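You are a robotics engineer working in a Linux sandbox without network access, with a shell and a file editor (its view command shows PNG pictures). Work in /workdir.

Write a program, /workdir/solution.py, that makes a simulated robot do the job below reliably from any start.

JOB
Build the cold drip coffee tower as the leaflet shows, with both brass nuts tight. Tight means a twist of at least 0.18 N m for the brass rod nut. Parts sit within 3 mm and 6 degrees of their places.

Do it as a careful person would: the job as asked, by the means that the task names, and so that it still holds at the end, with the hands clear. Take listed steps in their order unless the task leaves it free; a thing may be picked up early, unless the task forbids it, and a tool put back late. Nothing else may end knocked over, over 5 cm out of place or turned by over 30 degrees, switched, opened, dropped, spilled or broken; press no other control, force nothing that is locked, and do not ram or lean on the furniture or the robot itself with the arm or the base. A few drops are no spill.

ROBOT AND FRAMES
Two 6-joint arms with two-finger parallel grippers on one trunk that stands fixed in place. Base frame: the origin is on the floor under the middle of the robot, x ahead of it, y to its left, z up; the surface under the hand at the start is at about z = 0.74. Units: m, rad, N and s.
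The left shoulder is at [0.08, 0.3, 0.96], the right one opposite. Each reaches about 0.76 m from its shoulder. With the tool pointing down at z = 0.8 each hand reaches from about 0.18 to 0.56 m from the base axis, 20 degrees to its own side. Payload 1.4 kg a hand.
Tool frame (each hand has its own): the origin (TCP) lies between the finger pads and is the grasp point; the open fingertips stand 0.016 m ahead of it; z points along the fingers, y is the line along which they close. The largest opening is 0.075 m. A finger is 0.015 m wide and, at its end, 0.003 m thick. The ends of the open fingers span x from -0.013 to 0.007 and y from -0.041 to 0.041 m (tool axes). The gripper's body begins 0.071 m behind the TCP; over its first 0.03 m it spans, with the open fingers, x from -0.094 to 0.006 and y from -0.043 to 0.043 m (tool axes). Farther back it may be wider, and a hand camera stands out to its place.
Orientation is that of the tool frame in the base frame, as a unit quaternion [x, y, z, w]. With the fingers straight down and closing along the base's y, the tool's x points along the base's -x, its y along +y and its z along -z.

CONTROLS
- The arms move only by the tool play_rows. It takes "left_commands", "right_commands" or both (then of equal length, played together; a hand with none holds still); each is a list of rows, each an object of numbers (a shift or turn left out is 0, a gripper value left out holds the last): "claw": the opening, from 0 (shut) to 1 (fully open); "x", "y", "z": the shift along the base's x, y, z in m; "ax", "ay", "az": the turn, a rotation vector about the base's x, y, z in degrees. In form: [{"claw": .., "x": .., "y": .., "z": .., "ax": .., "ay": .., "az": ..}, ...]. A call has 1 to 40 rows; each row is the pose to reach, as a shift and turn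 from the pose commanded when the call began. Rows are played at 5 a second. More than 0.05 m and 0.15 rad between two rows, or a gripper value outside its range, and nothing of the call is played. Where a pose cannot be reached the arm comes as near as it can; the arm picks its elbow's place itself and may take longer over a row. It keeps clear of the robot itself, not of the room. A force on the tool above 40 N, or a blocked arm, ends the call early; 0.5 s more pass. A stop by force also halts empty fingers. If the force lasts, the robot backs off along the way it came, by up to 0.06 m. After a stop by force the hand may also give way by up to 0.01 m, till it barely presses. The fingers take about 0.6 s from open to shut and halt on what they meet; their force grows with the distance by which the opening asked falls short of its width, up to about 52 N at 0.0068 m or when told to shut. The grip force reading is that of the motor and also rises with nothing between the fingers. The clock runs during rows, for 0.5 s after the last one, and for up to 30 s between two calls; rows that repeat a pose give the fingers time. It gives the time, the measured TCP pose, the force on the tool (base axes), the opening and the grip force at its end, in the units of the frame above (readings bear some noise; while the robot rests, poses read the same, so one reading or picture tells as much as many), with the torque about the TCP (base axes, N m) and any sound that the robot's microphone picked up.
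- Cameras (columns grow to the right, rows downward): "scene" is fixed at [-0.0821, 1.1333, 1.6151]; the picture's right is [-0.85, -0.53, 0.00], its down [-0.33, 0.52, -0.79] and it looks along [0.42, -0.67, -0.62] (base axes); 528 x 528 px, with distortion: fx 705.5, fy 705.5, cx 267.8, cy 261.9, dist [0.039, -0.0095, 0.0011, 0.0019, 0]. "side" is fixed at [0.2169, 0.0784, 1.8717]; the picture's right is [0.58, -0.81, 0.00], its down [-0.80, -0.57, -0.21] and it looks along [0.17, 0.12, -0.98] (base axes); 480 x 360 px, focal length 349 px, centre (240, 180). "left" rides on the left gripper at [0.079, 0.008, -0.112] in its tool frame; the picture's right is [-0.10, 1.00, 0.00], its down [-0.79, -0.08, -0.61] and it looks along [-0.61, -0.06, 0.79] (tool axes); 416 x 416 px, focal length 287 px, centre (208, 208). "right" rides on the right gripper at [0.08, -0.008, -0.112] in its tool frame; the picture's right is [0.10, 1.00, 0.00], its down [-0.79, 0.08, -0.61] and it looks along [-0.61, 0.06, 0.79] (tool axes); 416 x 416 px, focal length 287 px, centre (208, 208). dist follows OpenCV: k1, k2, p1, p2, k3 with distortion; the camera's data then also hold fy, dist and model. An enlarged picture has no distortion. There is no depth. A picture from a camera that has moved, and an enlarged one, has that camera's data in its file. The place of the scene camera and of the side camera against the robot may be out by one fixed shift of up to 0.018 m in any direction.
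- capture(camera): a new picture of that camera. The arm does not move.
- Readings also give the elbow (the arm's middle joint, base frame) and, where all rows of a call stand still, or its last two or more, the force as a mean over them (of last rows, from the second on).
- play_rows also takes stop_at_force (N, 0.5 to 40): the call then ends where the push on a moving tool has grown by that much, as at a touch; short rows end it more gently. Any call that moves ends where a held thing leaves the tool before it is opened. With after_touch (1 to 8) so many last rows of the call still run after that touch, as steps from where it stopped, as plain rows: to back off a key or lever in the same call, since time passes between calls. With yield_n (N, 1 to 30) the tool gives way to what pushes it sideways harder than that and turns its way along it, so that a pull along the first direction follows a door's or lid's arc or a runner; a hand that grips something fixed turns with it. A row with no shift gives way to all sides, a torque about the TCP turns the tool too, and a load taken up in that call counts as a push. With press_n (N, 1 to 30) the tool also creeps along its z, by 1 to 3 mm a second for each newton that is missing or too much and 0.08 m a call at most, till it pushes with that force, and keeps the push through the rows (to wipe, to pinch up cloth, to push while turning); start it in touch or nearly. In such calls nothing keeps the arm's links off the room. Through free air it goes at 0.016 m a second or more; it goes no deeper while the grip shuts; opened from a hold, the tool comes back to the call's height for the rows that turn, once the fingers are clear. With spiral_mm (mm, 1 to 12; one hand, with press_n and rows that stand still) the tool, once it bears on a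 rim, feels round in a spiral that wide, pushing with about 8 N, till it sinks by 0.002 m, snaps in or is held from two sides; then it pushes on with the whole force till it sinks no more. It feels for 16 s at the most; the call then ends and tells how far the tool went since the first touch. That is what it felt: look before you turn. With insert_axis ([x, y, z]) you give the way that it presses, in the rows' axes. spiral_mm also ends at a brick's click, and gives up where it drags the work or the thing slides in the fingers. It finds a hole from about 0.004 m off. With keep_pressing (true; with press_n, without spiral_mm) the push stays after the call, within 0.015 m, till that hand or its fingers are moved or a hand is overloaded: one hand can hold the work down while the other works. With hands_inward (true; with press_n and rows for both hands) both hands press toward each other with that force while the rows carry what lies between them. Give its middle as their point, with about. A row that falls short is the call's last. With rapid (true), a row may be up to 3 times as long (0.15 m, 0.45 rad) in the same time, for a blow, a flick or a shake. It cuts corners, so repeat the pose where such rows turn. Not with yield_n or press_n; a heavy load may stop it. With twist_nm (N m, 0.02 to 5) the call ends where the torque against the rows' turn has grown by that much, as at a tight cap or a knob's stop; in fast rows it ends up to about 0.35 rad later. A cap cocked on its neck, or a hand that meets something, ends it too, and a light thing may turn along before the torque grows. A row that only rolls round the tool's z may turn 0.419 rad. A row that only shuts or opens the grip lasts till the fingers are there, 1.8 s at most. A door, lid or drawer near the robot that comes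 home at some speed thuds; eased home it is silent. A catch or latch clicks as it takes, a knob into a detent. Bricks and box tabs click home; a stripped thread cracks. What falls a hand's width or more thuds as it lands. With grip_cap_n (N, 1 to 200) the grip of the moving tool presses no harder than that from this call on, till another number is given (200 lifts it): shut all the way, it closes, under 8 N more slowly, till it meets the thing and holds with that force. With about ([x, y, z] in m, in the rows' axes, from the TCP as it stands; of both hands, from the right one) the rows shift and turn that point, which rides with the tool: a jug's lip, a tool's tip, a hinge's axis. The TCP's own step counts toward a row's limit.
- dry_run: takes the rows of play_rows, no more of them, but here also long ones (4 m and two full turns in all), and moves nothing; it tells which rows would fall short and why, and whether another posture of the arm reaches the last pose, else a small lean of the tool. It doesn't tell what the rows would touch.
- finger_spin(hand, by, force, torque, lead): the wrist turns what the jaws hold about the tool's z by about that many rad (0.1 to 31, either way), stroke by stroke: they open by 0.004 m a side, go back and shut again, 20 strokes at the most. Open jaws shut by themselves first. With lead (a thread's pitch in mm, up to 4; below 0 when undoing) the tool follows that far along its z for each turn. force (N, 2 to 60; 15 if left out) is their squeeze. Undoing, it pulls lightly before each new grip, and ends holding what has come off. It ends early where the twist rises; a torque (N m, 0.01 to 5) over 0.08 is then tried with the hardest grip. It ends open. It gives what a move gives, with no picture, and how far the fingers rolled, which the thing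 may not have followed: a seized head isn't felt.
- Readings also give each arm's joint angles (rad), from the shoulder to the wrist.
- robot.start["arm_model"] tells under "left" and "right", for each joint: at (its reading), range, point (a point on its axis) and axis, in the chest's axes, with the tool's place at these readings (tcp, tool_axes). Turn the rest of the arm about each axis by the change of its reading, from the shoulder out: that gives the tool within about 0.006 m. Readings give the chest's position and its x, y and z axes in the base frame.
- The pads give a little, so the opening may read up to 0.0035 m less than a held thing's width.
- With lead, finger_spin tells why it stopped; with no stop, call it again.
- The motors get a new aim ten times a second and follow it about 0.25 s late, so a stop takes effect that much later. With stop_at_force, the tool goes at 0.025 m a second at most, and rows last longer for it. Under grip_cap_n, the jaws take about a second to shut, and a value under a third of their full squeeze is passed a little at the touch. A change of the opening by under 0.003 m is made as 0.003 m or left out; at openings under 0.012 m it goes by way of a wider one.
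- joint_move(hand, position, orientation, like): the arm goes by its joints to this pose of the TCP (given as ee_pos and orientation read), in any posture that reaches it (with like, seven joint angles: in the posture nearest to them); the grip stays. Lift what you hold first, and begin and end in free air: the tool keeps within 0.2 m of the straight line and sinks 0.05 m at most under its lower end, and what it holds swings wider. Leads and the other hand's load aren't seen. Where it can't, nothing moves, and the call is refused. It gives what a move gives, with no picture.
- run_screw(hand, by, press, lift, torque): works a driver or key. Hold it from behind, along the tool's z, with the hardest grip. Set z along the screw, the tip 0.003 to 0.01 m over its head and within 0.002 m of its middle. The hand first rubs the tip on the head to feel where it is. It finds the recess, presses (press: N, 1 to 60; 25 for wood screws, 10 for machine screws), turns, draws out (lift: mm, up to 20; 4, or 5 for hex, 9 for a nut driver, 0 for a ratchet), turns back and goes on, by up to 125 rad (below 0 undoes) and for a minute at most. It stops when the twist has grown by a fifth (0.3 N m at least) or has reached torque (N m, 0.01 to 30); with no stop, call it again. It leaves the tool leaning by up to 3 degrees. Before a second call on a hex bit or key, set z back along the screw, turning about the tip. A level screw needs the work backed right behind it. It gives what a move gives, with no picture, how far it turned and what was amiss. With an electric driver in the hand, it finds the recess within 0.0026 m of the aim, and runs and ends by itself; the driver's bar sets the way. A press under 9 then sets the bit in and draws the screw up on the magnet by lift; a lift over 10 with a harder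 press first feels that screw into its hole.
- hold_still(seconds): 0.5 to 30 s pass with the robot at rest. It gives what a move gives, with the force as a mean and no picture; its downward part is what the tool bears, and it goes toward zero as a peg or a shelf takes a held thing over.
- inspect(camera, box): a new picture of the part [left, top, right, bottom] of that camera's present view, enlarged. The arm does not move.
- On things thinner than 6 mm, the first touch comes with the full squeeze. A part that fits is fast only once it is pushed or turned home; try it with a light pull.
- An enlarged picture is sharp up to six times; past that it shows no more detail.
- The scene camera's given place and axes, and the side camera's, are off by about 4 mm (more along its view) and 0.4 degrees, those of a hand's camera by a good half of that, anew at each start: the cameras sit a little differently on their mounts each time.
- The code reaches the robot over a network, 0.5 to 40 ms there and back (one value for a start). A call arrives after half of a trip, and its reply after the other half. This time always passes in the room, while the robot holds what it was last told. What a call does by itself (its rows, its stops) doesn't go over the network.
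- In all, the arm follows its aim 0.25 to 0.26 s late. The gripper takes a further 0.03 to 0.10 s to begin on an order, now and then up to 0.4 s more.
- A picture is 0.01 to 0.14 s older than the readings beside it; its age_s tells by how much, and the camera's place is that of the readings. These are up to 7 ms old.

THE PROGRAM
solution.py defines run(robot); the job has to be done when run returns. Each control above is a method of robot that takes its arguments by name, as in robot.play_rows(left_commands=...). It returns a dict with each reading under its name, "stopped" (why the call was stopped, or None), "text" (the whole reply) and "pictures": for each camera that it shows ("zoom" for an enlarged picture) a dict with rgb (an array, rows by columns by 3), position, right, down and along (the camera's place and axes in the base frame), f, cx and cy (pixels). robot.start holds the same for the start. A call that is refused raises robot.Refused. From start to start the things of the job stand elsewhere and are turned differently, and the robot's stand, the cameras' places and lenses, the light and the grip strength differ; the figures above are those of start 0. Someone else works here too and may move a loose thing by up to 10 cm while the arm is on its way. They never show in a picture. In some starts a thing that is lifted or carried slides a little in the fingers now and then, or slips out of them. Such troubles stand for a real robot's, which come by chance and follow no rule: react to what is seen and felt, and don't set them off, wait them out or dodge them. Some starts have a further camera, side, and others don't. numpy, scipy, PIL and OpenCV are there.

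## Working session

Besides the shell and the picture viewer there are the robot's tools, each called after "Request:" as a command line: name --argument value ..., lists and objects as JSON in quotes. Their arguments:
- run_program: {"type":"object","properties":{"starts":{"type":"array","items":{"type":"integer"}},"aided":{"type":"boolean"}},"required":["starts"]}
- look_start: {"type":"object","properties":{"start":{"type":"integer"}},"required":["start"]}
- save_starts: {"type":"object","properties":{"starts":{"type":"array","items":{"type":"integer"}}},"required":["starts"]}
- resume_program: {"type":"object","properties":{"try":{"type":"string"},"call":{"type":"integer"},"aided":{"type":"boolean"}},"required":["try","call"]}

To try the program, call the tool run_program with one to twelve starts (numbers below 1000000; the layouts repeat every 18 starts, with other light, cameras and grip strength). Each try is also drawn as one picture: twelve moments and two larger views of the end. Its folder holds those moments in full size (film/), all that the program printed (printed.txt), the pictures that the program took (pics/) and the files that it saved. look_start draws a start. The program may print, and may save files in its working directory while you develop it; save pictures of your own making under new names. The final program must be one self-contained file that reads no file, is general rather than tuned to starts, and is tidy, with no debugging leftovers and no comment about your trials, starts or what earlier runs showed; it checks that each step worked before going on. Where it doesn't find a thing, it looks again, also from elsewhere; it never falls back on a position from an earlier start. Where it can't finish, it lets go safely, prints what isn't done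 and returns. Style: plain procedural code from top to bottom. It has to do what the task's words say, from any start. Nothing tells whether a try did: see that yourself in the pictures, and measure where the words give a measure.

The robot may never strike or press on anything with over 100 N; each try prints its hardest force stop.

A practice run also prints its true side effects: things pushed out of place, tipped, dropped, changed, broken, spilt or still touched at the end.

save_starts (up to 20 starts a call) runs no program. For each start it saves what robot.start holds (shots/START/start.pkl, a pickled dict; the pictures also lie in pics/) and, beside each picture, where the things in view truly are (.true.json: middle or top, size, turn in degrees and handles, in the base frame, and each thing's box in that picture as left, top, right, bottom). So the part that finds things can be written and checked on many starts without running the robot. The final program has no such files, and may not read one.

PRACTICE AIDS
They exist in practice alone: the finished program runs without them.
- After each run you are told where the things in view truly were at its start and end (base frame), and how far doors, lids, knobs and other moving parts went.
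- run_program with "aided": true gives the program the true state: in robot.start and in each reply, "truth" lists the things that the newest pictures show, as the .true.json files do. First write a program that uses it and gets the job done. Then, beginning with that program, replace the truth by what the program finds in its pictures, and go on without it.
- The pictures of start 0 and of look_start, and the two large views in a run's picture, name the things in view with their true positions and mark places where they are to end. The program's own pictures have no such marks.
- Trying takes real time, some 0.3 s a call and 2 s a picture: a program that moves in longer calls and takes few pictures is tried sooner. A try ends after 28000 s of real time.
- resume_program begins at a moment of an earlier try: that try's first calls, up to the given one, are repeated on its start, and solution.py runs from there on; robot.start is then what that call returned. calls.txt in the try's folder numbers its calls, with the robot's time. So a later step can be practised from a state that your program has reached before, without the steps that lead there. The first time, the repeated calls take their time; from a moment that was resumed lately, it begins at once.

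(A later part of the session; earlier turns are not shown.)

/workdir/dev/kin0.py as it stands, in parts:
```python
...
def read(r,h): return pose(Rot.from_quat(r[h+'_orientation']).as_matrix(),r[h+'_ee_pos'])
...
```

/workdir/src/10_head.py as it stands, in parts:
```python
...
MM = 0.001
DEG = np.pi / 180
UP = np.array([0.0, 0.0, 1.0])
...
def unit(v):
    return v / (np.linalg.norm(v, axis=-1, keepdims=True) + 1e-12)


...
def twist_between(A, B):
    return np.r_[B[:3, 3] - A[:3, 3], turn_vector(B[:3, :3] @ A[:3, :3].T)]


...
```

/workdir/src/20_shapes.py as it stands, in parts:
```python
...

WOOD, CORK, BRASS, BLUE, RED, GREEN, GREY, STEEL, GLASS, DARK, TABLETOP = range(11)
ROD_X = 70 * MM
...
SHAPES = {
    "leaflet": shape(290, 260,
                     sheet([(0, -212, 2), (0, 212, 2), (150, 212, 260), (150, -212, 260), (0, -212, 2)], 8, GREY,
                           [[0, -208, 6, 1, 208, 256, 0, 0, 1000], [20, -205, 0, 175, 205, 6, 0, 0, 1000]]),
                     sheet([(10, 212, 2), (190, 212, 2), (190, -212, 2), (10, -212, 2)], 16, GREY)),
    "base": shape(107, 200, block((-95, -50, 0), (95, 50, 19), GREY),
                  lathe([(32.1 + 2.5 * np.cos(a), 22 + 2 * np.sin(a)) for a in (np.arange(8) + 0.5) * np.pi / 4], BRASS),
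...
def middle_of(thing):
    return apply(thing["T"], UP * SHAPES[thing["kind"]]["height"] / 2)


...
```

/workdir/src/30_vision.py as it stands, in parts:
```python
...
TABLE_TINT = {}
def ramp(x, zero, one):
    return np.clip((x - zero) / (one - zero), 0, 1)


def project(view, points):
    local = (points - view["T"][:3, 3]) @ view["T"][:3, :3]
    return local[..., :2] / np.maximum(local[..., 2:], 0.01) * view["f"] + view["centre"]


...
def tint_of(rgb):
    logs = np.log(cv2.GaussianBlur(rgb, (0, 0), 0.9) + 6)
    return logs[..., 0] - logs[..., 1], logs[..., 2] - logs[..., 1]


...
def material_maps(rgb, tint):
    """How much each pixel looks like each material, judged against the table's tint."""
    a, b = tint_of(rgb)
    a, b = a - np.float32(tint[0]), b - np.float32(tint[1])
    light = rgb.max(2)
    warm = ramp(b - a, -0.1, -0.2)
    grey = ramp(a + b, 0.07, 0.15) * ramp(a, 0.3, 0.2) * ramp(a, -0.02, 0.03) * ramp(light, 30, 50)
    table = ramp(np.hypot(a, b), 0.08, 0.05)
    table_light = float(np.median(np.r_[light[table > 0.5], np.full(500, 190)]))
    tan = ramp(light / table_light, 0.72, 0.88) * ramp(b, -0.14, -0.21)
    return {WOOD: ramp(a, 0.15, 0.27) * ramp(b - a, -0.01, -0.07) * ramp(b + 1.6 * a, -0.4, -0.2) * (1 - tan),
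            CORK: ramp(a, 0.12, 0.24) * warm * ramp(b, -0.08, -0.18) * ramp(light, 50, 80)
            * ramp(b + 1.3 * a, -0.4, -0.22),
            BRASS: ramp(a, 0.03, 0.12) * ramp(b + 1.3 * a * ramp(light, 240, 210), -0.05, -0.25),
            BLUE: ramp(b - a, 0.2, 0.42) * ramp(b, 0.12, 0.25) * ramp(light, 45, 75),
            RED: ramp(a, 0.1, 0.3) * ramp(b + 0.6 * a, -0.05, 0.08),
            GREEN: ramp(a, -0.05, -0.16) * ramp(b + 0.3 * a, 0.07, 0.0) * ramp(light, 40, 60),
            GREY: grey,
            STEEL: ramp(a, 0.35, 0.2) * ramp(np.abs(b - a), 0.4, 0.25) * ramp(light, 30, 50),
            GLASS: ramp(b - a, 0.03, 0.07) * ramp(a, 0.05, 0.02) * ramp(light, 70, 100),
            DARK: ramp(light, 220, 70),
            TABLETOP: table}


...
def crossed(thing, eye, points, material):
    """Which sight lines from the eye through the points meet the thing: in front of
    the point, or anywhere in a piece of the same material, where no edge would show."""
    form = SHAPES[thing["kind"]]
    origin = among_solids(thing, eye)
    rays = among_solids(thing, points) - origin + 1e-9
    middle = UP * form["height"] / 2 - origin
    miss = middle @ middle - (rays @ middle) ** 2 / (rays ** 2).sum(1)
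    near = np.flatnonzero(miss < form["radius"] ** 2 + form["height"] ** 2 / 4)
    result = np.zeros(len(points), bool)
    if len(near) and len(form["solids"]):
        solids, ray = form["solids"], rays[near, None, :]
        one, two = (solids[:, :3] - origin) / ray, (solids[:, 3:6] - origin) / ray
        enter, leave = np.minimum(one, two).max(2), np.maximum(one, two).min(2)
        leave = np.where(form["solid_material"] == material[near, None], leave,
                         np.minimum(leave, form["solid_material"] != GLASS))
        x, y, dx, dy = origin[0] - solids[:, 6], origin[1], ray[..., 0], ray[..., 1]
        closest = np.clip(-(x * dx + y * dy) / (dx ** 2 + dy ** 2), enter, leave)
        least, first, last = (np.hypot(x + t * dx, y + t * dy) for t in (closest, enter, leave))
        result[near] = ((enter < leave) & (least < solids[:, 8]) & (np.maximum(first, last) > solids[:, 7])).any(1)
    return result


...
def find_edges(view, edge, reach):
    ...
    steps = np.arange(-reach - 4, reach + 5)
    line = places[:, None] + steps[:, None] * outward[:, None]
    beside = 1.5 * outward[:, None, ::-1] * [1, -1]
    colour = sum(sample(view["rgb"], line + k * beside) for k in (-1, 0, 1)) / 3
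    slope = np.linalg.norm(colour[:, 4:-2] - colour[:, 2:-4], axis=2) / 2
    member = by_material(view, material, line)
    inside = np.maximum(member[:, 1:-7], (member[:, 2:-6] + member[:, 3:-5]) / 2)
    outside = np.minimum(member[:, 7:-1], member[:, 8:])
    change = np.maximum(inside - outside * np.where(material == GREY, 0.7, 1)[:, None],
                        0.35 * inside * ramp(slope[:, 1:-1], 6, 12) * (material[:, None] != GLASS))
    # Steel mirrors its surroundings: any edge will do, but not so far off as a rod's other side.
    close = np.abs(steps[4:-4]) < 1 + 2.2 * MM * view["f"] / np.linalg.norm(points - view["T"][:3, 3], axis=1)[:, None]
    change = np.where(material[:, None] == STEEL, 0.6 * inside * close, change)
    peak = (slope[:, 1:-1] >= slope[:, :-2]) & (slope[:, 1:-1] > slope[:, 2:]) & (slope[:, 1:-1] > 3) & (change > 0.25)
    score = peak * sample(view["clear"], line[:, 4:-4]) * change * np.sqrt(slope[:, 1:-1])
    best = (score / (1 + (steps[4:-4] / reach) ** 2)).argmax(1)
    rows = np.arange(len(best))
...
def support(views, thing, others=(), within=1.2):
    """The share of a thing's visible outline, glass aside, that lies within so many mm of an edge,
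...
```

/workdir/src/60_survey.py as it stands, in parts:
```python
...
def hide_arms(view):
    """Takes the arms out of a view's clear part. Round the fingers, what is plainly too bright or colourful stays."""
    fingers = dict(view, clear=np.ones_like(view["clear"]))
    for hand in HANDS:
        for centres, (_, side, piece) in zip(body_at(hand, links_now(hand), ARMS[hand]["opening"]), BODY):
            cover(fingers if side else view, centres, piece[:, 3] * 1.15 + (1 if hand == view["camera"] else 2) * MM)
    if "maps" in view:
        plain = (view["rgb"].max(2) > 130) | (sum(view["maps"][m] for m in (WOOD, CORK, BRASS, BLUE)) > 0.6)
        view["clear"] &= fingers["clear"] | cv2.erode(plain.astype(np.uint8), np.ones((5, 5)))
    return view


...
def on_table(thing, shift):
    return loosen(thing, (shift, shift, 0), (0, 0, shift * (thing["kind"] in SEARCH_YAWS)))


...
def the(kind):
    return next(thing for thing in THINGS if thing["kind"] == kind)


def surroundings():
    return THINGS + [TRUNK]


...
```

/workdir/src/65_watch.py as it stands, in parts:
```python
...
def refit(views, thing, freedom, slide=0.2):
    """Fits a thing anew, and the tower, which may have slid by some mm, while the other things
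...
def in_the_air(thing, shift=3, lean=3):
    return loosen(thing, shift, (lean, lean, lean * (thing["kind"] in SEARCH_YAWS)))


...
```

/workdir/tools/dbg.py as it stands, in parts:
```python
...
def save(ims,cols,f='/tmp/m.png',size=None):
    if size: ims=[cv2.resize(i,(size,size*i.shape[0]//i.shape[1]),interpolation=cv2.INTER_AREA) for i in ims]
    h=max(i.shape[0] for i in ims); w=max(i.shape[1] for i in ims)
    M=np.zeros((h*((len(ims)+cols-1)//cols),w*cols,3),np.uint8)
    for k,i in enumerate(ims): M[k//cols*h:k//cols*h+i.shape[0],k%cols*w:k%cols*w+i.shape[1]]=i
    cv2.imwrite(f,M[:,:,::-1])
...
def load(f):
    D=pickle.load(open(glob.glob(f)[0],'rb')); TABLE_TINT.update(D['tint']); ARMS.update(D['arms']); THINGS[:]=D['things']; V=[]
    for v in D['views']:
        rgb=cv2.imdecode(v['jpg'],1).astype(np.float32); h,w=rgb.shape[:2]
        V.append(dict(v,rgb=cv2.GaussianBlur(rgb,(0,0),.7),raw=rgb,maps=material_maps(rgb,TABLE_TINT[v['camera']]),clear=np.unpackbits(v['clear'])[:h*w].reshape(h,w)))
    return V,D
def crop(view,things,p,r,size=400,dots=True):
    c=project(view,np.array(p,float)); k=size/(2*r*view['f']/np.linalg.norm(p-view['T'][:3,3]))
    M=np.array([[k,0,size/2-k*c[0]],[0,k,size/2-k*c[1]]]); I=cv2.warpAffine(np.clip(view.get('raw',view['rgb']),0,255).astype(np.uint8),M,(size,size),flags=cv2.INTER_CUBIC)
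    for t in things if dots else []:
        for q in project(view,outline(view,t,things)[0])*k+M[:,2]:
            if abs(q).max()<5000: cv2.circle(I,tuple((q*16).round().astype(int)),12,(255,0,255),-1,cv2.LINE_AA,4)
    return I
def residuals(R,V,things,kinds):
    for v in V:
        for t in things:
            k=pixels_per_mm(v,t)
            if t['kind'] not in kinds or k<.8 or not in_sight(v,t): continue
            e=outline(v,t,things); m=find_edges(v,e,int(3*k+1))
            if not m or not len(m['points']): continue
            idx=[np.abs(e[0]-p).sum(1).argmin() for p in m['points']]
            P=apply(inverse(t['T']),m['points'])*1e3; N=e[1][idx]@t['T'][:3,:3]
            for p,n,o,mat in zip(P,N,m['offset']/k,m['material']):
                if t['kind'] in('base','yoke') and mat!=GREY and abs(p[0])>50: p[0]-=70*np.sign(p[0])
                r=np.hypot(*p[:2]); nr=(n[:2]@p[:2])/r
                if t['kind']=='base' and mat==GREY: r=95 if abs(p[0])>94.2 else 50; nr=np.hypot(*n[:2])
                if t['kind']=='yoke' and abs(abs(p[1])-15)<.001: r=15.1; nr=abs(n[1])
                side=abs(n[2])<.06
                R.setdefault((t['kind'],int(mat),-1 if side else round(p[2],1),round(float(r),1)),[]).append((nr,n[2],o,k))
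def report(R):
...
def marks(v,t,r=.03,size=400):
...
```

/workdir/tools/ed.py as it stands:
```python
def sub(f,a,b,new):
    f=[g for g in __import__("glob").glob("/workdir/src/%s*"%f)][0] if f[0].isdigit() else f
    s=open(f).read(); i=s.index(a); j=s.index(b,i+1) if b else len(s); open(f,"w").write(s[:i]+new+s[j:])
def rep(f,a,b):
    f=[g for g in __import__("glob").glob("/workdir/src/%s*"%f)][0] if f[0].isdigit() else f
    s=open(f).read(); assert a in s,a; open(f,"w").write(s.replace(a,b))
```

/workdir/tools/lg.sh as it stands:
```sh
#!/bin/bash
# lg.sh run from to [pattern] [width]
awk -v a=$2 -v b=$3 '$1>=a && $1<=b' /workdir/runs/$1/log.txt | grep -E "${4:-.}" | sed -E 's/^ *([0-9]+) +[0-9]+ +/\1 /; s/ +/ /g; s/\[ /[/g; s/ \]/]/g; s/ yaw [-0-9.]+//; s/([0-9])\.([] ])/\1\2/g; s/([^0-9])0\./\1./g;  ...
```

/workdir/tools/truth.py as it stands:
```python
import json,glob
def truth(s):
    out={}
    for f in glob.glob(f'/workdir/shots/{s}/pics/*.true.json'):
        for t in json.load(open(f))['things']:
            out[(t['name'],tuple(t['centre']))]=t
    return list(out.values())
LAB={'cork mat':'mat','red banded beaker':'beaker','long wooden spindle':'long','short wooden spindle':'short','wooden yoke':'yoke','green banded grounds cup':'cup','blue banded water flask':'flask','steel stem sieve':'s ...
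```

```bash
cd /workdir && tools/lg.sh 016_start8 760 844 'refit|dip|lower|TRUTH|poise' 170; echo; tools/lg.sh 016_start8 900 949 'dip|lower|TRUTH|poise' 120; echo; tools/lg.sh 016_start5 975 1046 'refit|lower|TRUTH' 190
```

```text
767 poise T 8 [0 -.3 0 .2 .3 -.1] h 6.4 el .86
770 refit spreader 2 [1.1 .6 164.3] lean [-.6 0] moved [-1.3 .9 -.1 -0 .2 0] le 1.00/.4 [-.2 -1.7 -2.3] ri .92/.6 [-.4 .1 -.1] sc .91/.7 [.1 -.2 .1]
777 poise T 7 [.1 -.1 0 -.2 .1 -0] h 6.9 el .86
780 refit spreader 2 [.3 -1 164.5] lean [-.5 .4] moved [.2 -.2 -.3 .1 0 -0] le .97/.4 [-.3 -1.6 -2.3] ri .74/.5 [-.1 -0 -.7] sc .94/.7 [.1 -.1 .1]
784 dip F 3 4.4 dq [0 4 1 0 0 0] lag [5 47 14 -4 7 7]
784 lower F 4 [-.3 -.3 4.4 -.2 .2 -.1] F [-6.8, -7.0, 2.4]
789 refit spreader 2 [-.9 1.4 173.8] lean [.7 -.7] moved [-.2 .4 .7 -.4 -.1 0] le .97/.4 [-.6 -1.5 -2.1] ri .85/.6 [-.2 .7 -.2] sc .84/.7 [.1 -.1 .1]
802 poise T 13 [.6 -.8 0 -.4 -.3 -.2] h 6.5 el .88
805 refit spreader 2 [-.5 -.9 164.8] lean [1.5 -1.2] moved [-.2 -.3 .4 -1.6 2 -0] le .89/.4 [-.3 -1.7 -2.2] ri .73/.5 [-.2 .4 -.2] sc .90/.7 [.1 -.1 .1]
809 poise T 4 [.3 .1 0 -.1 .2 -.2] h 10.5 el 1.00
812 refit spreader 2 [.7 -.8 168.4] lean [-.3 .8] moved [-.5 -.2 -.1 -.4 -.1 0] le .95/.4 [-.5 -1.6 -2] ri .77/.5 [-.1 .8 -1.1] sc .92/.7 [.1 -.2 .1]
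816 dip F 3 5.5 dq [-1 2 -1 2 0 2] lag [-3 48 7 6 -7 -7]
816 lower F 4 [1.4 -.4 5.5 .2 -.1 -0] F [-6.3, -5.1, 4.2]
821 refit spreader 2 [-.1 1.2 178.6] lean [-.7 -1.1] moved [1.4 -.9 -.2 .9 1.1 0] le .97/.4 [-.5 -1.5 -2] ri .85/.3 [.6 -1.4 .1] sc .86/.6 [.1 -.1 .1]
829 poise T 8 [0 -.2 0 -.3 .2 .2] h 5.4 el .99
832 refit spreader 2 [1.8 -.3 163.7] lean [.2 .7] moved [-.3 0 .3 -.3 -.5 -0] le .95/.4 [-.3 -1.6 -2.3] ri .89/.3 [.4 -1 .2] sc .92/.6 [.1 -.1 .1]
838 dip F 6 1.5 dq [1 20 -2 2 0 0] lag [5 48 8 2 9 -5]
838 lower T 6 [-1 -.4 1.5 -1 .1 .2] F [-2.0, -3.5, 4.4]
844 refit spreader 2 [.9 .9 152] lean [-1.2 -.1] moved [-.8 .8 0 1.2 .1 -0] le .66/.6 [-.1 -1.8 -2.3] ri .92/.6 [-.2 -1.5 1.2] sc .99/1.0 [.1 -.1 .1]
844 TRUTH white drip spreader [.455, .061, .899] [.892, .906] 0 157.0

905 poise T 3 [-0 -.3 0 -.3 0 .1] h 8.1 el 1.44
909 poise T 1 [-.2 -.3 0 -.3 .4 0] h 9.1 el 1.44
914 dip T 2 -1.6 dq [-1 36 0 -1 0 0] lag [5 26 2 5 -11 9]
915 lower F 3 [-.1 -2.7 53.6 -.9 -.6 -.2] F [4.7, -3.7, 5.0]
927 poise T 7 [-.2 .4 0 -.4 .1 -.1] h 10.6 el 1.41
932 poise T 2 [.2 .5 0 .1 -.3 .2] h 10.2 el 1.41
937 dip T 2 .4 dq [-2 34 1 -1 0 0] lag [4 31 1 5 -6 -8]
943 dip T 3 .1 dq [0 13 1 -1 0 0] lag [8 37 4 7 7 2]
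943 lower T 8 [-1.2 -.1 .1 .4 .3 -.4] F [-1.9, 1.1, 3.1]
949 TRUTH short wooden spindle [.455, -.009, .889] [.858, .92] 0 77.0

985 refit sieve 2 [.3 -1 164.5] lean [1.1 -.2] moved [-.8 .1 -.1 -.9 1.2 -0] le .88/.9 [.8 .1 -2.5] ri .95/.8 [.4 .2 -1.8] sc 1.00/.3 [.1 .1 0]
998 lower F 5 [-2.3 -.1 2.7 .6 2.2 -.2] F [-6.3, 3.2, 5.3]
1003 refit sieve 2 [1.8 1.2 176.2] lean [3.3 1] moved [-.3 .4 -.1 -3.6 -1.1 0] le .80/.9 [0 .3 -1.7] ri .88/.7 [.6 .6 -2.2] sc .87/.4 [0 .1 0]
1009 refit sieve 2 [-.7 -1.2 162] lean [1.1 1.4] moved [.4 -.3 .5 -1.2 -.8 -0] le .84/.8 [.6 .7 -1.1] ri .96/.7 [.3 .1 -1.6]
1020 lower F 5 [-2.2 .6 2.8 -.2 1.7 .1] F [-5.6, 1.6, 4.1]
1025 refit sieve 2 [-.5 .9 176.3] lean [-.4 -1.4] moved [-.1 .6 -.2 .8 1.2 -0] le .86/.9 [.7 1.4 -1.6] ri .91/.7 [.4 .4 -1.9] sc .95/.3 [0 .1 0]
1034 refit sieve 2 [.7 -1 163.5] lean [-.6 1] moved [-.1 -.8 .5 .9 -.1 0] le .87/.8 [.4 .8 -1.1] ri .92/.7 [.2 .1 -1.5] sc 1.00/.2 [0 .1 .1]
1039 lower T 2 [-2.2 .7 7.8 .4 1.5 .1] F [-2.9, -.1, -.3]
1045 refit sieve 1 [1.6 1 101.7] lean [.8 .6] moved [-.8 1.7 -3.3 -.8 -.6 0] le .59/.6 [1.1 .4 -3.3] ri .56/.6 [.5 .7 -1.9] sc .88/.5 [0 .1 -0]
1045 TRUTH steel stem sieve [.404, .213, .867] [.846, .889] 0 -90.0
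```

```bash
cd /workdir && cat > /tmp/a.py <<'E'
exec(open('/workdir/tools/dbg.py').read())
import json
for s in (0,5,6,8,11,14):
    prev={}
    for f in sorted(glob.glob('runs/016_start%d/state*.pkl'%s)):
        a,t,*_,c=pickle.load(open(f,'rb'))
        cur=[(x['kind'],x['T'][:2,3]*1e3) for x in t if 'seat' not in x]
        for k,p in cur:
            d=[np.linalg.norm(p-q) for kk,q in prev if kk==k] if prev else [0]
            if d and min(d)>2: print(s,f[-11:],c,k,p.round(),round(min(d)))
        prev=cur
E
python3 /tmp/a.py; head -c 600 runs/016_start8/calls.txt; sed -n 1027,1029p runs/016_start8/calls.txt | cut -c1-200
```

```text
5 state05.pkl 915 valve [605. -58.] 11
5 state08.pkl 1154 valve [600. -55.] 6
5 state10.pkl 1250 valve [596. -55.] 5
6 state01.pkl 99 mat [278. 262.] 5
14 state03.pkl 1222 long [ 377. -352.] 61
14 state03.pkl 1222 spreader [ 284. -213.] 11
1 0.8 s joint_move
2 5.0 s play_rows
3 5.7 s joint_move
4 9.9 s play_rows
5 9.9 s inspect
6 9.9 s inspect
7 9.9 s inspect
8 9.9 s inspect
9 9.9 s inspect
10 10.0 s inspect
11 10.0 s inspect
12 10.0 s inspect
13 10.0 s inspect
14 11.7 s inspect
15 11.7 s inspect
16 11.7 s inspect
17 11.8 s inspect
18 11.8 s inspect
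19 11.8 s inspect
20 11.8 s inspect
21 11.8 s inspect
22 11.8 s inspect
23 16.6 s play_rows
24 18.3 s play_rows
25 18.3 s capture
26 21.4 s play_rows
27 21.4 s capture
28 25.8 s play_rows
29 25.8 s capture
30 29.5 s play_rows
31 31.4 s play_rows
32 31.4 s capture
33 34.6 s play_rows
1027 1464.8 s play_rows
1028 1464.8 s capture
1029 1464.9 s inspect
```

```bash
cd /workdir && cat > /tmp/a.py <<'E'
exec(open('/workdir/tools/dbg.py').read())
ims=[]
for c in (1020,1035,1069):
    V,D=load('runs/016_start8/v%04d_*'%c)
    for v in V[:2]: ims.append(crop(v,[],middle_of(D['thing']),.025,300,False))
V,D=load('runs/016_start5/v1347_*')
for v in V[:2]: ims.append(crop(v,[],middle_of(D['thing']),.025,300,False))
save(ims,4)
E
python3 /tmp/a.py
```

```text
(no output)
```

View /tmp/m.png

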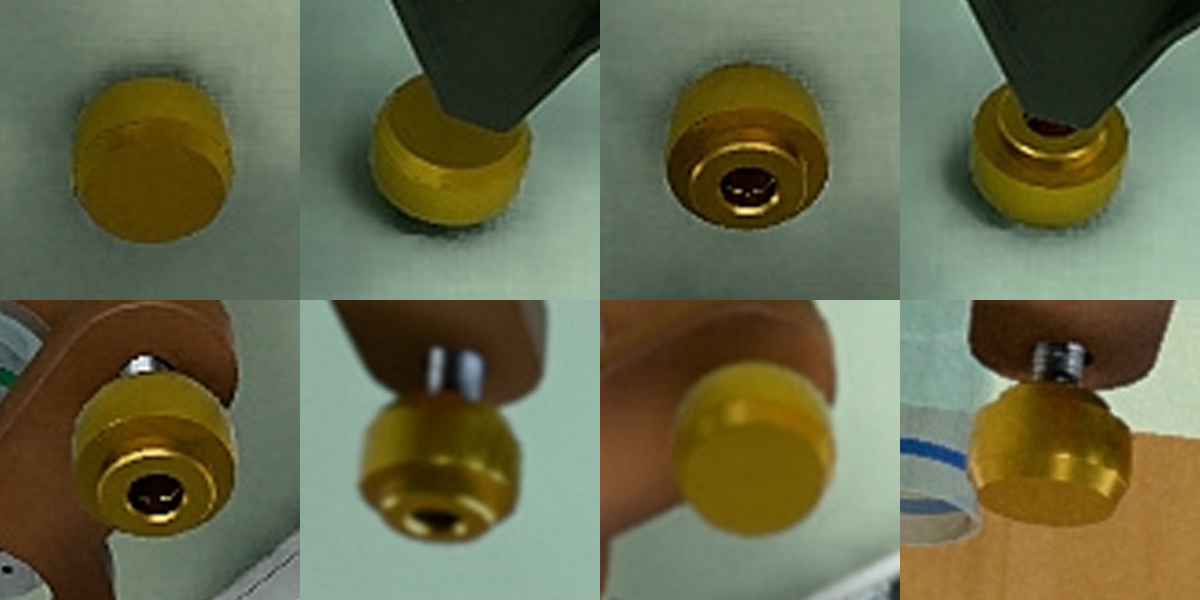

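```bash
cd /workdir && cat > /tmp/e.py <<'E'
exec(open('/workdir/tools/ed.py').read())
rep('30',"enter, leave = np.minimum(one, two).max(2), np.maximum","enter, leave = np.minimum(one, two).max(2).clip(0), np.maximum")
rep('60','''        plain = (view["rgb"].max(2) > 130) | (sum(view["maps"][m] for m in (WOOD, CORK, BRASS, BLUE)) > 0.6)
''','''        colourful = sum(view["maps"][m] for m in (WOOD, CORK, BRASS, BLUE)) > 0.6
        plain = view["rgb"].max(2) > np.where(colourful, 45, 130)
''')
E
python3 /tmp/e.py; cat > /tmp/a.py <<'E'
exec(open('/workdir/tools/dbg.py').read())
for s,step in ((8,9),(11,1),(14,1)):
    fs=sorted(glob.glob('runs/016_start%d/v*.pkl'%s))[1:]
    for f in (fs[::step] if step>1 else fs[:12]):
        V,D=load(f); t=D['thing']; b=the('base')
        if np.linalg.norm((t['T']-b['T'])[:2,3])>.11: continue
        T0=b['T'].copy(); r=refit(V,t,in_the_air(t))
        print(s,f.split('/')[-1][1:-4],r,(twist_between(T0,b['T'])[[0,1,5]]/[MM,MM,DEG]).round(1),'%.2f/%.1f'%support(V,b,surroundings()),*['%s %.2f/%.1f'%(v['camera'][:2],*support([v],b,surroundings())) for v in V])
E
python3 /tmp/a.py
```

```text
8 0177_beaker 2 [ 0.1 -0.1  0.1] 0.72/2.3 le 0.78/0.8 ri 0.77/0.5 sc 0.65/0.7 si 0.65/0.3
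8 0281_long 2 [0.1 0.  0.1] 0.80/1.1 le 0.96/0.1 ri 0.95/0.2 sc 0.75/0.8
8 0356_long 2 [-0. -0.  0.] 0.81/1.1 le 0.97/0.2 ri 0.98/0.1 sc 0.75/0.8
8 0455_long 2 [0. 0. 0.] 0.79/1.1 le 0.98/0.2 ri 0.97/0.1 sc 0.73/0.8
8 0555_long 2 [0. 0. 0.] 0.93/0.5 le 1.00/0.1 ri 0.84/0.1 sc 0.92/0.3
8 0648_cup 2 [0. 0. 0.] 0.62/1.1 le 0.59/0.3 ri 0.62/0.3 sc 0.65/0.5
8 0738_sieve 1 [0. 0. 0.] 0.64/1.1 le 0.61/0.4 ri 0.64/0.2 sc 0.67/0.5
8 0832_spreader 2 [-0. -0. -0.] 0.64/0.8 le 0.76/0.3 ri 0.56/0.2 sc 0.58/0.3
8 0912_short 2 [-0.1 -0.1  0. ] 0.73/0.5 le 0.71/0.0 ri 0.67/0.3 sc 0.83/0.2
8 1015_yoke 2 [ 0.1  0.  -0. ] 0.52/0.6 le 0.82/0.0 ri 0.53/0.1 sc 0.37/0.1 si 0.54/0.3
11 0094_mat 2 [-0.4  0.3 -0.1] 0.60/1.7 le 0.55/0.6 ri 0.75/0.5 sc 0.52/0.5
11 0101_mat 2 [-0.4  0.3 -0.4] 0.63/1.5 le 0.65/0.6 ri 0.76/0.4 sc 0.51/0.5
11 0112_mat 2 [-0.6  0.1 -0.4] 0.69/1.7 le 0.67/0.7 ri 0.80/0.6 sc 0.56/0.5
11 0131_beaker 2 [0. 0. 0.] 0.12/1.6 le 0.19/0.7 ri 0.17/0.2 sc 0.02/0.6
11 0155_beaker 2 [0.1 0.1 0. ] 0.13/1.7 le 0.16/0.7 ri 0.25/0.3 sc 0.03/0.6
11 0179_beaker 2 [ 0.   0.1 -0. ] 0.14/1.5 le 0.18/0.7 ri 0.31/0.2 sc 0.04/0.7
11 0203_beaker 2 [0.1 0.  0. ] 0.14/1.5 le 0.19/0.7 ri 0.27/0.2 sc 0.05/0.6
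11 0227_beaker 2 [ 0.1  0.1 -0. ] 0.13/1.6 le 0.18/0.7 ri 0.26/0.2 sc 0.04/0.6
14 0095_mat 2 [ 0.   0.1 -0.2] 0.71/1.8 le 0.68/0.6 ri 0.76/0.5 sc 0.70/0.7
14 0103_mat 2 [-0.   0.1 -0. ] 0.67/1.6 le 0.64/0.5 ri 0.74/0.5 sc 0.64/0.6
14 0108_mat 2 [-0.  0. -0.] 0.67/1.6 le 0.64/0.5 ri 0.76/0.4 sc 0.63/0.6
14 0116_mat 2 [0.1 0.1 0.1] 0.74/1.9 le 0.71/0.7 ri 0.82/0.6 sc 0.71/0.7
14 0137_beaker 2 [ 0.2  0.1 -0.1] 0.25/2.5 le 0.22/0.7 ri 0.34/0.5 sc 0.26/0.8 si 0.19/0.5
14 0151_beaker 2 [ 0.1  0.6 -0.1] 0.44/2.4 le 0.44/0.6 ri 0.48/0.6 sc 0.42/0.7 si 0.43/0.5
14 0163_beaker 2 [0.3 0.6 0.1] 0.44/2.4 le 0.44/0.6 ri 0.47/0.6 sc 0.45/0.7 si 0.41/0.5
14 0173_beaker 2 [-0.3  0.8  0.3] 0.42/2.5 le 0.41/0.6 ri 0.42/0.6 sc 0.45/0.8 si 0.36/0.5
14 0191_long 2 [ 0.3 -0.2 -0.1] 0.31/0.9 le 0.12/0.2 ri 0.45/0.2 sc 0.37/0.2 si 0.28/0.3
```

```bash
cd /workdir && cat > /tmp/a.py <<'E'
exec(open('/workdir/tools/dbg.py').read())
ims=[]
for f in ('runs/016_start11/v0101*','runs/016_start8/v0648*'):
    V,D=load(f); t=D['thing']; b=the('base'); refit(V,t,in_the_air(t))
    for v in V[:3]:
        SHAPES['base']['height']=.08; ims.append(marks(v,b,.11,460)); SHAPES['base']['height']=.2
save(ims,3)
E
python3 /tmp/a.py
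```

```text
(no output)
```

View /tmp/m.png

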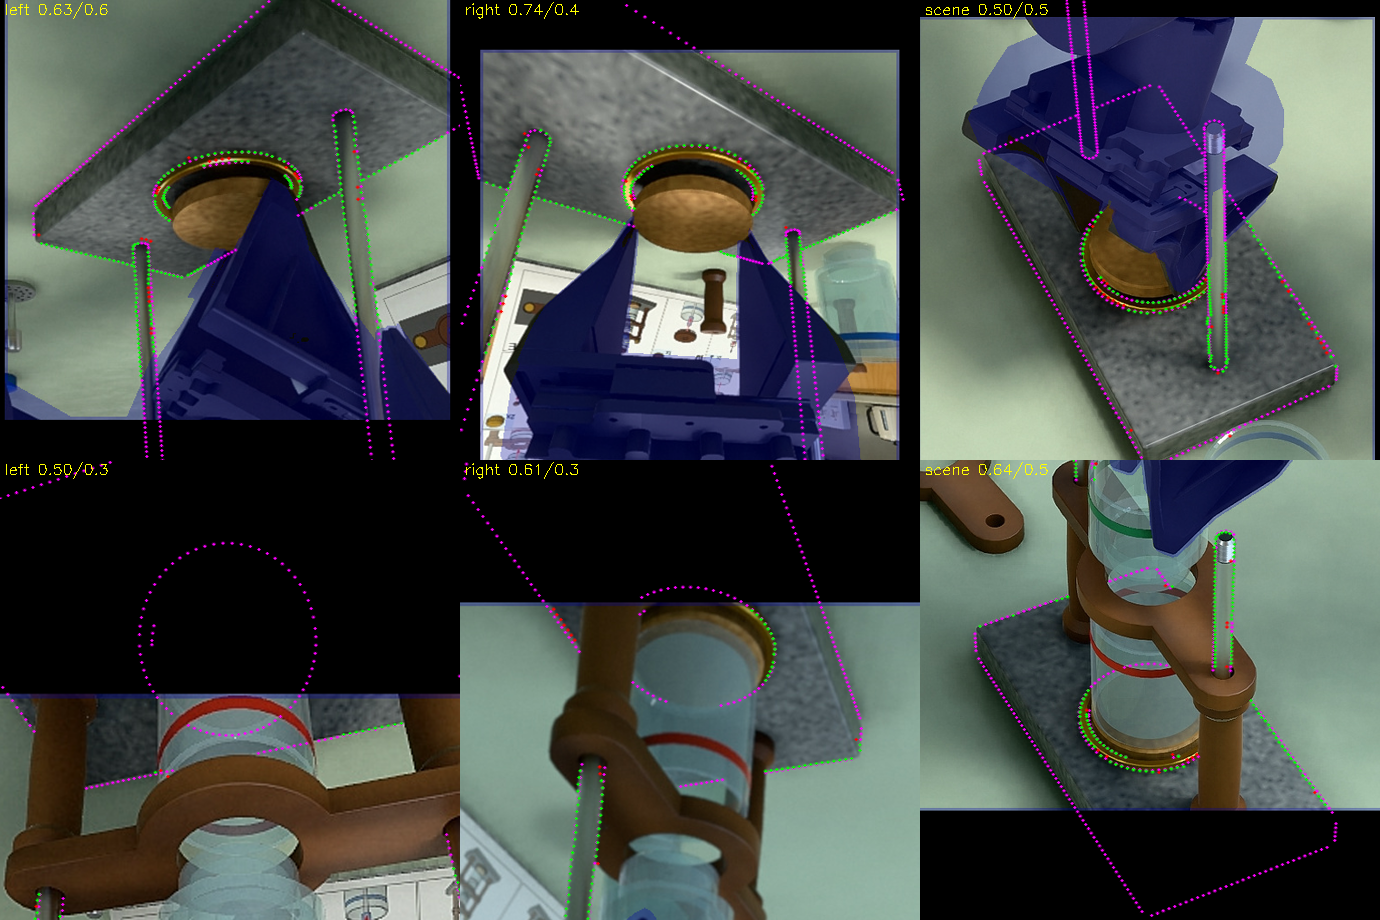

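```bash
cd /workdir && cat > /tmp/e.py <<'E'
exec(open('/workdir/tools/ed.py').read())
rep('20',"GLASS, DARK, TABLETOP = range(11)","GLASS, DARK, STONE, TABLETOP = range(12)")
rep('20',"(95, 50, 19), GREY)","(95, 50, 19), STONE)")
rep('30','''            TABLETOP: table}''','''            STONE: np.maximum(grey, ramp(light / table_light, 0.62, 0.45) * ramp(np.hypot(a, b), 0.25, 0.15)),
            TABLETOP: table}''')
rep('30',"np.where(material == GREY, 0.7, 1)","np.where(np.isin(material, (GREY, STONE)), 0.7, 1)")
rep('/workdir/tools/dbg.py',"mat!=GREY","mat!=STONE"); rep('/workdir/tools/dbg.py',"mat==GREY","mat==STONE")
E
python3 /tmp/e.py; cat > /tmp/a.py <<'E'
exec(open('/workdir/tools/dbg.py').read())
R={}
for s,step in ((8,14),(0,14),(5,20),(11,1),(14,1)):
    fs=sorted(glob.glob('runs/016_start%d/v*.pkl'%s))[1:]; print(s,end=': ')
    for f in (fs[::step] if step>1 else fs[:10]):
        V,D=load(f); t=D['thing']; b=the('base')
        if np.linalg.norm((t['T']-b['T'])[:2,3])>.11: continue
        T0=b['T'].copy(); r=refit(V,t,in_the_air(t)); sp=support(V,b,surroundings())
        print(f.split('/')[-1][1:9],'%.2f/%.1f'%sp,end='; ')
        if sp[0]>.6: residuals(R,V,surroundings(),['base'])
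    print()
report(R)
ims=[]
for f in sorted(glob.glob('runs/016_start6/v*mat*'))[:1]+sorted(glob.glob('runs/016_start0/v*mat*'))[:1]+sorted(glob.glob('runs/016_start5/v*mat*'))[:1]:
    V,D=load(f); t=D['thing']; refit(V,t,on_table(t,5)); v=V[0]; ims.append(marks(v,t,.045,400))
    d=unit((v['T'][:3,3]-t['T'][:3,3])*[1,1,0]); a,b=tint_of(v['raw']); a=a-TABLE_TINT[v['camera']][0]; b=b-TABLE_TINT[v['camera']][1]
    for z in (2,4,6):
        p=project(v,t['T'][:3,3]+d*.029+UP*z*MM).round().astype(int); print(z,v['rgb'][p[1],p[0]].round(),a[p[1],p[0]].round(2),b[p[1],p[0]].round(2),end=' | ')
    print()
save(ims,3)
E
python3 /tmp/a.py
```

```text
8: 0230_lon 0.87/1.1; 0370_lon 0.86/1.1; 0525_lon 0.95/0.6; 0812_spr 0.75/0.8; 0935_sho 0.77/0.5; 
0: 0208_bea 0.81/1.8; 0282_bea 0.78/1.8; 0456_yok 0.78/1.2; 
5: 0283_lon 0.96/0.3; 0696_lon 0.73/0.8; 0897_yok 0.78/0.8; 1088_spr 0.76/0.4; 1280_yok 0.74/0.4; 
11: 0094_mat 0.79/1.7; 0101_mat 0.79/1.5; 0112_mat 0.85/1.7; 0131_bea 0.12/1.6; 0155_bea 0.13/1.7; 0179_bea 0.14/1.5; 0203_bea 0.14/1.6; 0227_bea 0.14/1.6; 
14: 0095_mat 0.83/1.8; 0103_mat 0.84/1.6; 0108_mat 0.84/1.6; 0116_mat 0.87/1.9; 0137_bea 0.26/2.5; 0151_bea 0.53/2.4; 0163_bea 0.52/2.4; 0173_bea 0.47/2.5; 

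base: m2 r29.8+0.3 (0.5); m2 r34.4-0.6 (0.2); m2 r33.1+0.9 z20.2-0.1 (0.1); m2 r29.8+0.6 z21.2+0.3 (0.5); m2 r34.4-1.2 z21.2-1.8 (0.4); m2 r29.8+0.6 z22.8+0.8 (0.4); m2 r34.4-0.6 z22.8+0.8 (0.1); m2 r31.1+1.3 z23.8-0.3 (0.2); m7 r3.9+0.0 (0.2); m7 r3.9+0.1 z20.0-0.0 (0.4); m7 r3.9-0.6 z200.0+0.4 (0.5); m10 r95.0-0.3 (0.5); m10 r50.0-1.6 z0.0-0.7 (0.9); m10 r95.0+2.0 z0.0+4.1 (0.8); m10 r50.0-0.1 z19.0-0.0 (0.2); m10 r95.0-0.3 z19.0+0.3 (0.1); 
2 [60. 41.  5.] 0.42 -1.32 | 4 [65. 44.  8.] 0.42 -1.15 | 6 [71. 48. 10.] 0.42 -1.07 | 
2 [127. 103.  57.] 0.33 -0.46 | 4 [132. 104.  55.] 0.37 -0.5 | 6 [143. 113.  63.] 0.36 -0.46 | 
2 [98. 76. 38.] 0.34 -0.49 | 4 [107.  83.  40.] 0.35 -0.54 | 6 [115.  88.  44.] 0.36 -0.51 | 
```

View /tmp/m.png

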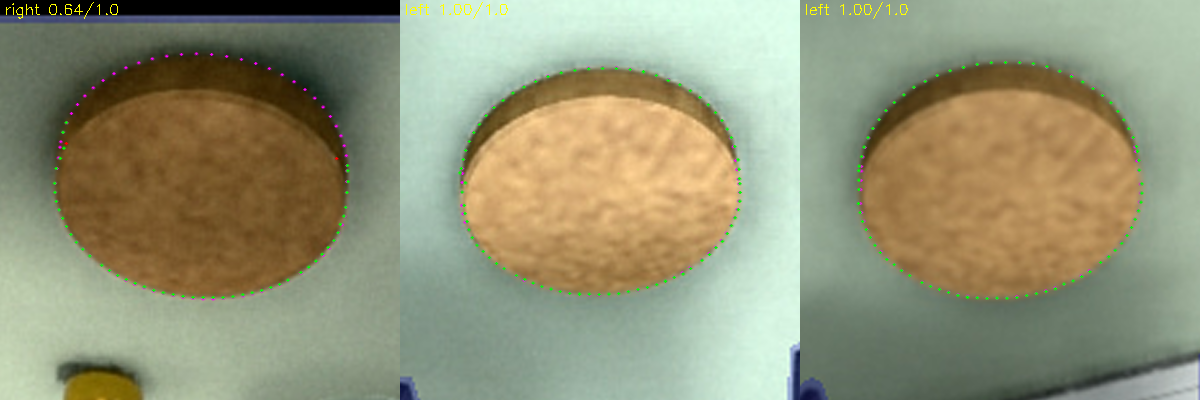

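```bash
cd /workdir && cat > /tmp/a.py <<'E'
import glob,pickle,json,numpy as np,re
L=pickle.load(open('dev/layouts.pkl','rb'))
for d in sorted(glob.glob('runs/0*_start*')):
    s=int(d.split('start')[1])%18
    T0={}
    for f in glob.glob('shots/%d/pics/*.true.json'%s):
        J=json.load(open(f)); J=J if isinstance(J,list) else J.get('things',J)
        for t in J: T0.setdefault(t['name'],[]).append(t['centre'])
    seen=set(); fs=sorted(glob.glob(d+'/v*.pkl')); out=[]
    for f in fs:
        try: D=pickle.load(open(f,'rb'))
        except Exception: continue
        for t in D.get('truth') or []:
            if t['name'] in T0 and t['foot_top_z'][0]<.742:
                e=np.linalg.norm(np.array(T0[t['name']])[:,:2]-t['centre'][:2],axis=1).min()
                if e>.008 and t['name'] not in seen: seen.add(t['name']); out.append('%s %s %.0f'%(f.split('/')[-1][1:-4],t['name'],e*1e3))
    if fs: print(d[5:],len(fs),out)
E
python3 /tmp/a.py | grep -v ' 1 \[\]' | cut -c1-200; cat tools/plantest.py
```

```text
009_start0 41 []
009_start4 12 []
010_start13 12 []
010_start3 55 []
010_start4 16 []
011_start10 34 []
011_start12 33 []
011_start2 37 ['0462_yoke wooden yoke 39']
011_start9 33 []
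012_start3 3 []
013_start3 3 []
015_start3 15 []
016_start0 60 ['0181_beaker red banded beaker 282']
016_start11 114 ['0267_beaker red banded beaker 106', '1181_long long wooden spindle 243', '1273_yoke wooden yoke 255', '1316_cup green banded grounds cup 192', '1438_short short wooden spindle 153', 
016_start14 137 ['0315_long long wooden spindle 45']
016_start5 137 ['0345_long long wooden spindle 252']
016_start6 3 []
016_start8 99 ['0336_long long wooden spindle 143', '0580_yoke wooden yoke 93', '1035_nut brass rod nut 60']
exec(open('/workdir/tools/dbg.py').read())
OUT=pickle.load(open('/workdir/dev/layouts.pkl','rb')); OUT[10][-2]['T']=upright(.62,.07,TABLE,.09)
for s in map(int,sys.argv[1:]):
    S=pickle.load(open(f'shots/{s}/start.pkl','rb'))
    for h in HANDS: set_up_arm(S,h); c=np.zeros(21); c[[8,10,14]]=-.004,-.017,-.005; calibrate(h,c/SPREAD)
    THINGS[:]=OUT[s]; base=THINGS[-1]; left=THINGS[:-2]; out=[]; t0=time.time()
    for kind,side,seat,gate,over in STEPS:
        part=[t for t in left if t['kind']==kind][0]; left=without(left,part); goal=base['T']@upright(side*ROD_X,0,seat*MM)
        A={h:strain_at(h,part,part['T'],.05,wide_opening(kind)) for h in HANDS}; B={h:strain_at(h,part,goal,(over-seat+20)*MM,narrow_opening(kind)) for h in HANDS}
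        c,(i,j),h=min(best_grasp(kind,A[h],B[h])+(h,) for h in HANDS)
        rg=lambda X:'/'.join(h[0]+'%.0f..%.0f'%tuple(TILTS[np.isfinite(X[h]).any(1)][[0,-1]]/DEG) for h in HANDS if np.isfinite(X[h]).any())
        out.append('%s %s%.0f(%.1f)'%(kind[:3],h[0],TILTS[i]/DEG,c) if np.isfinite(c) else '*%s[%s > %s]'%(kind.upper(),rg(A),rg(B)))
        part['T']=goal
    print(s,'%.0fs'%(time.time()-t0),' '.join(out),flush=True)
```

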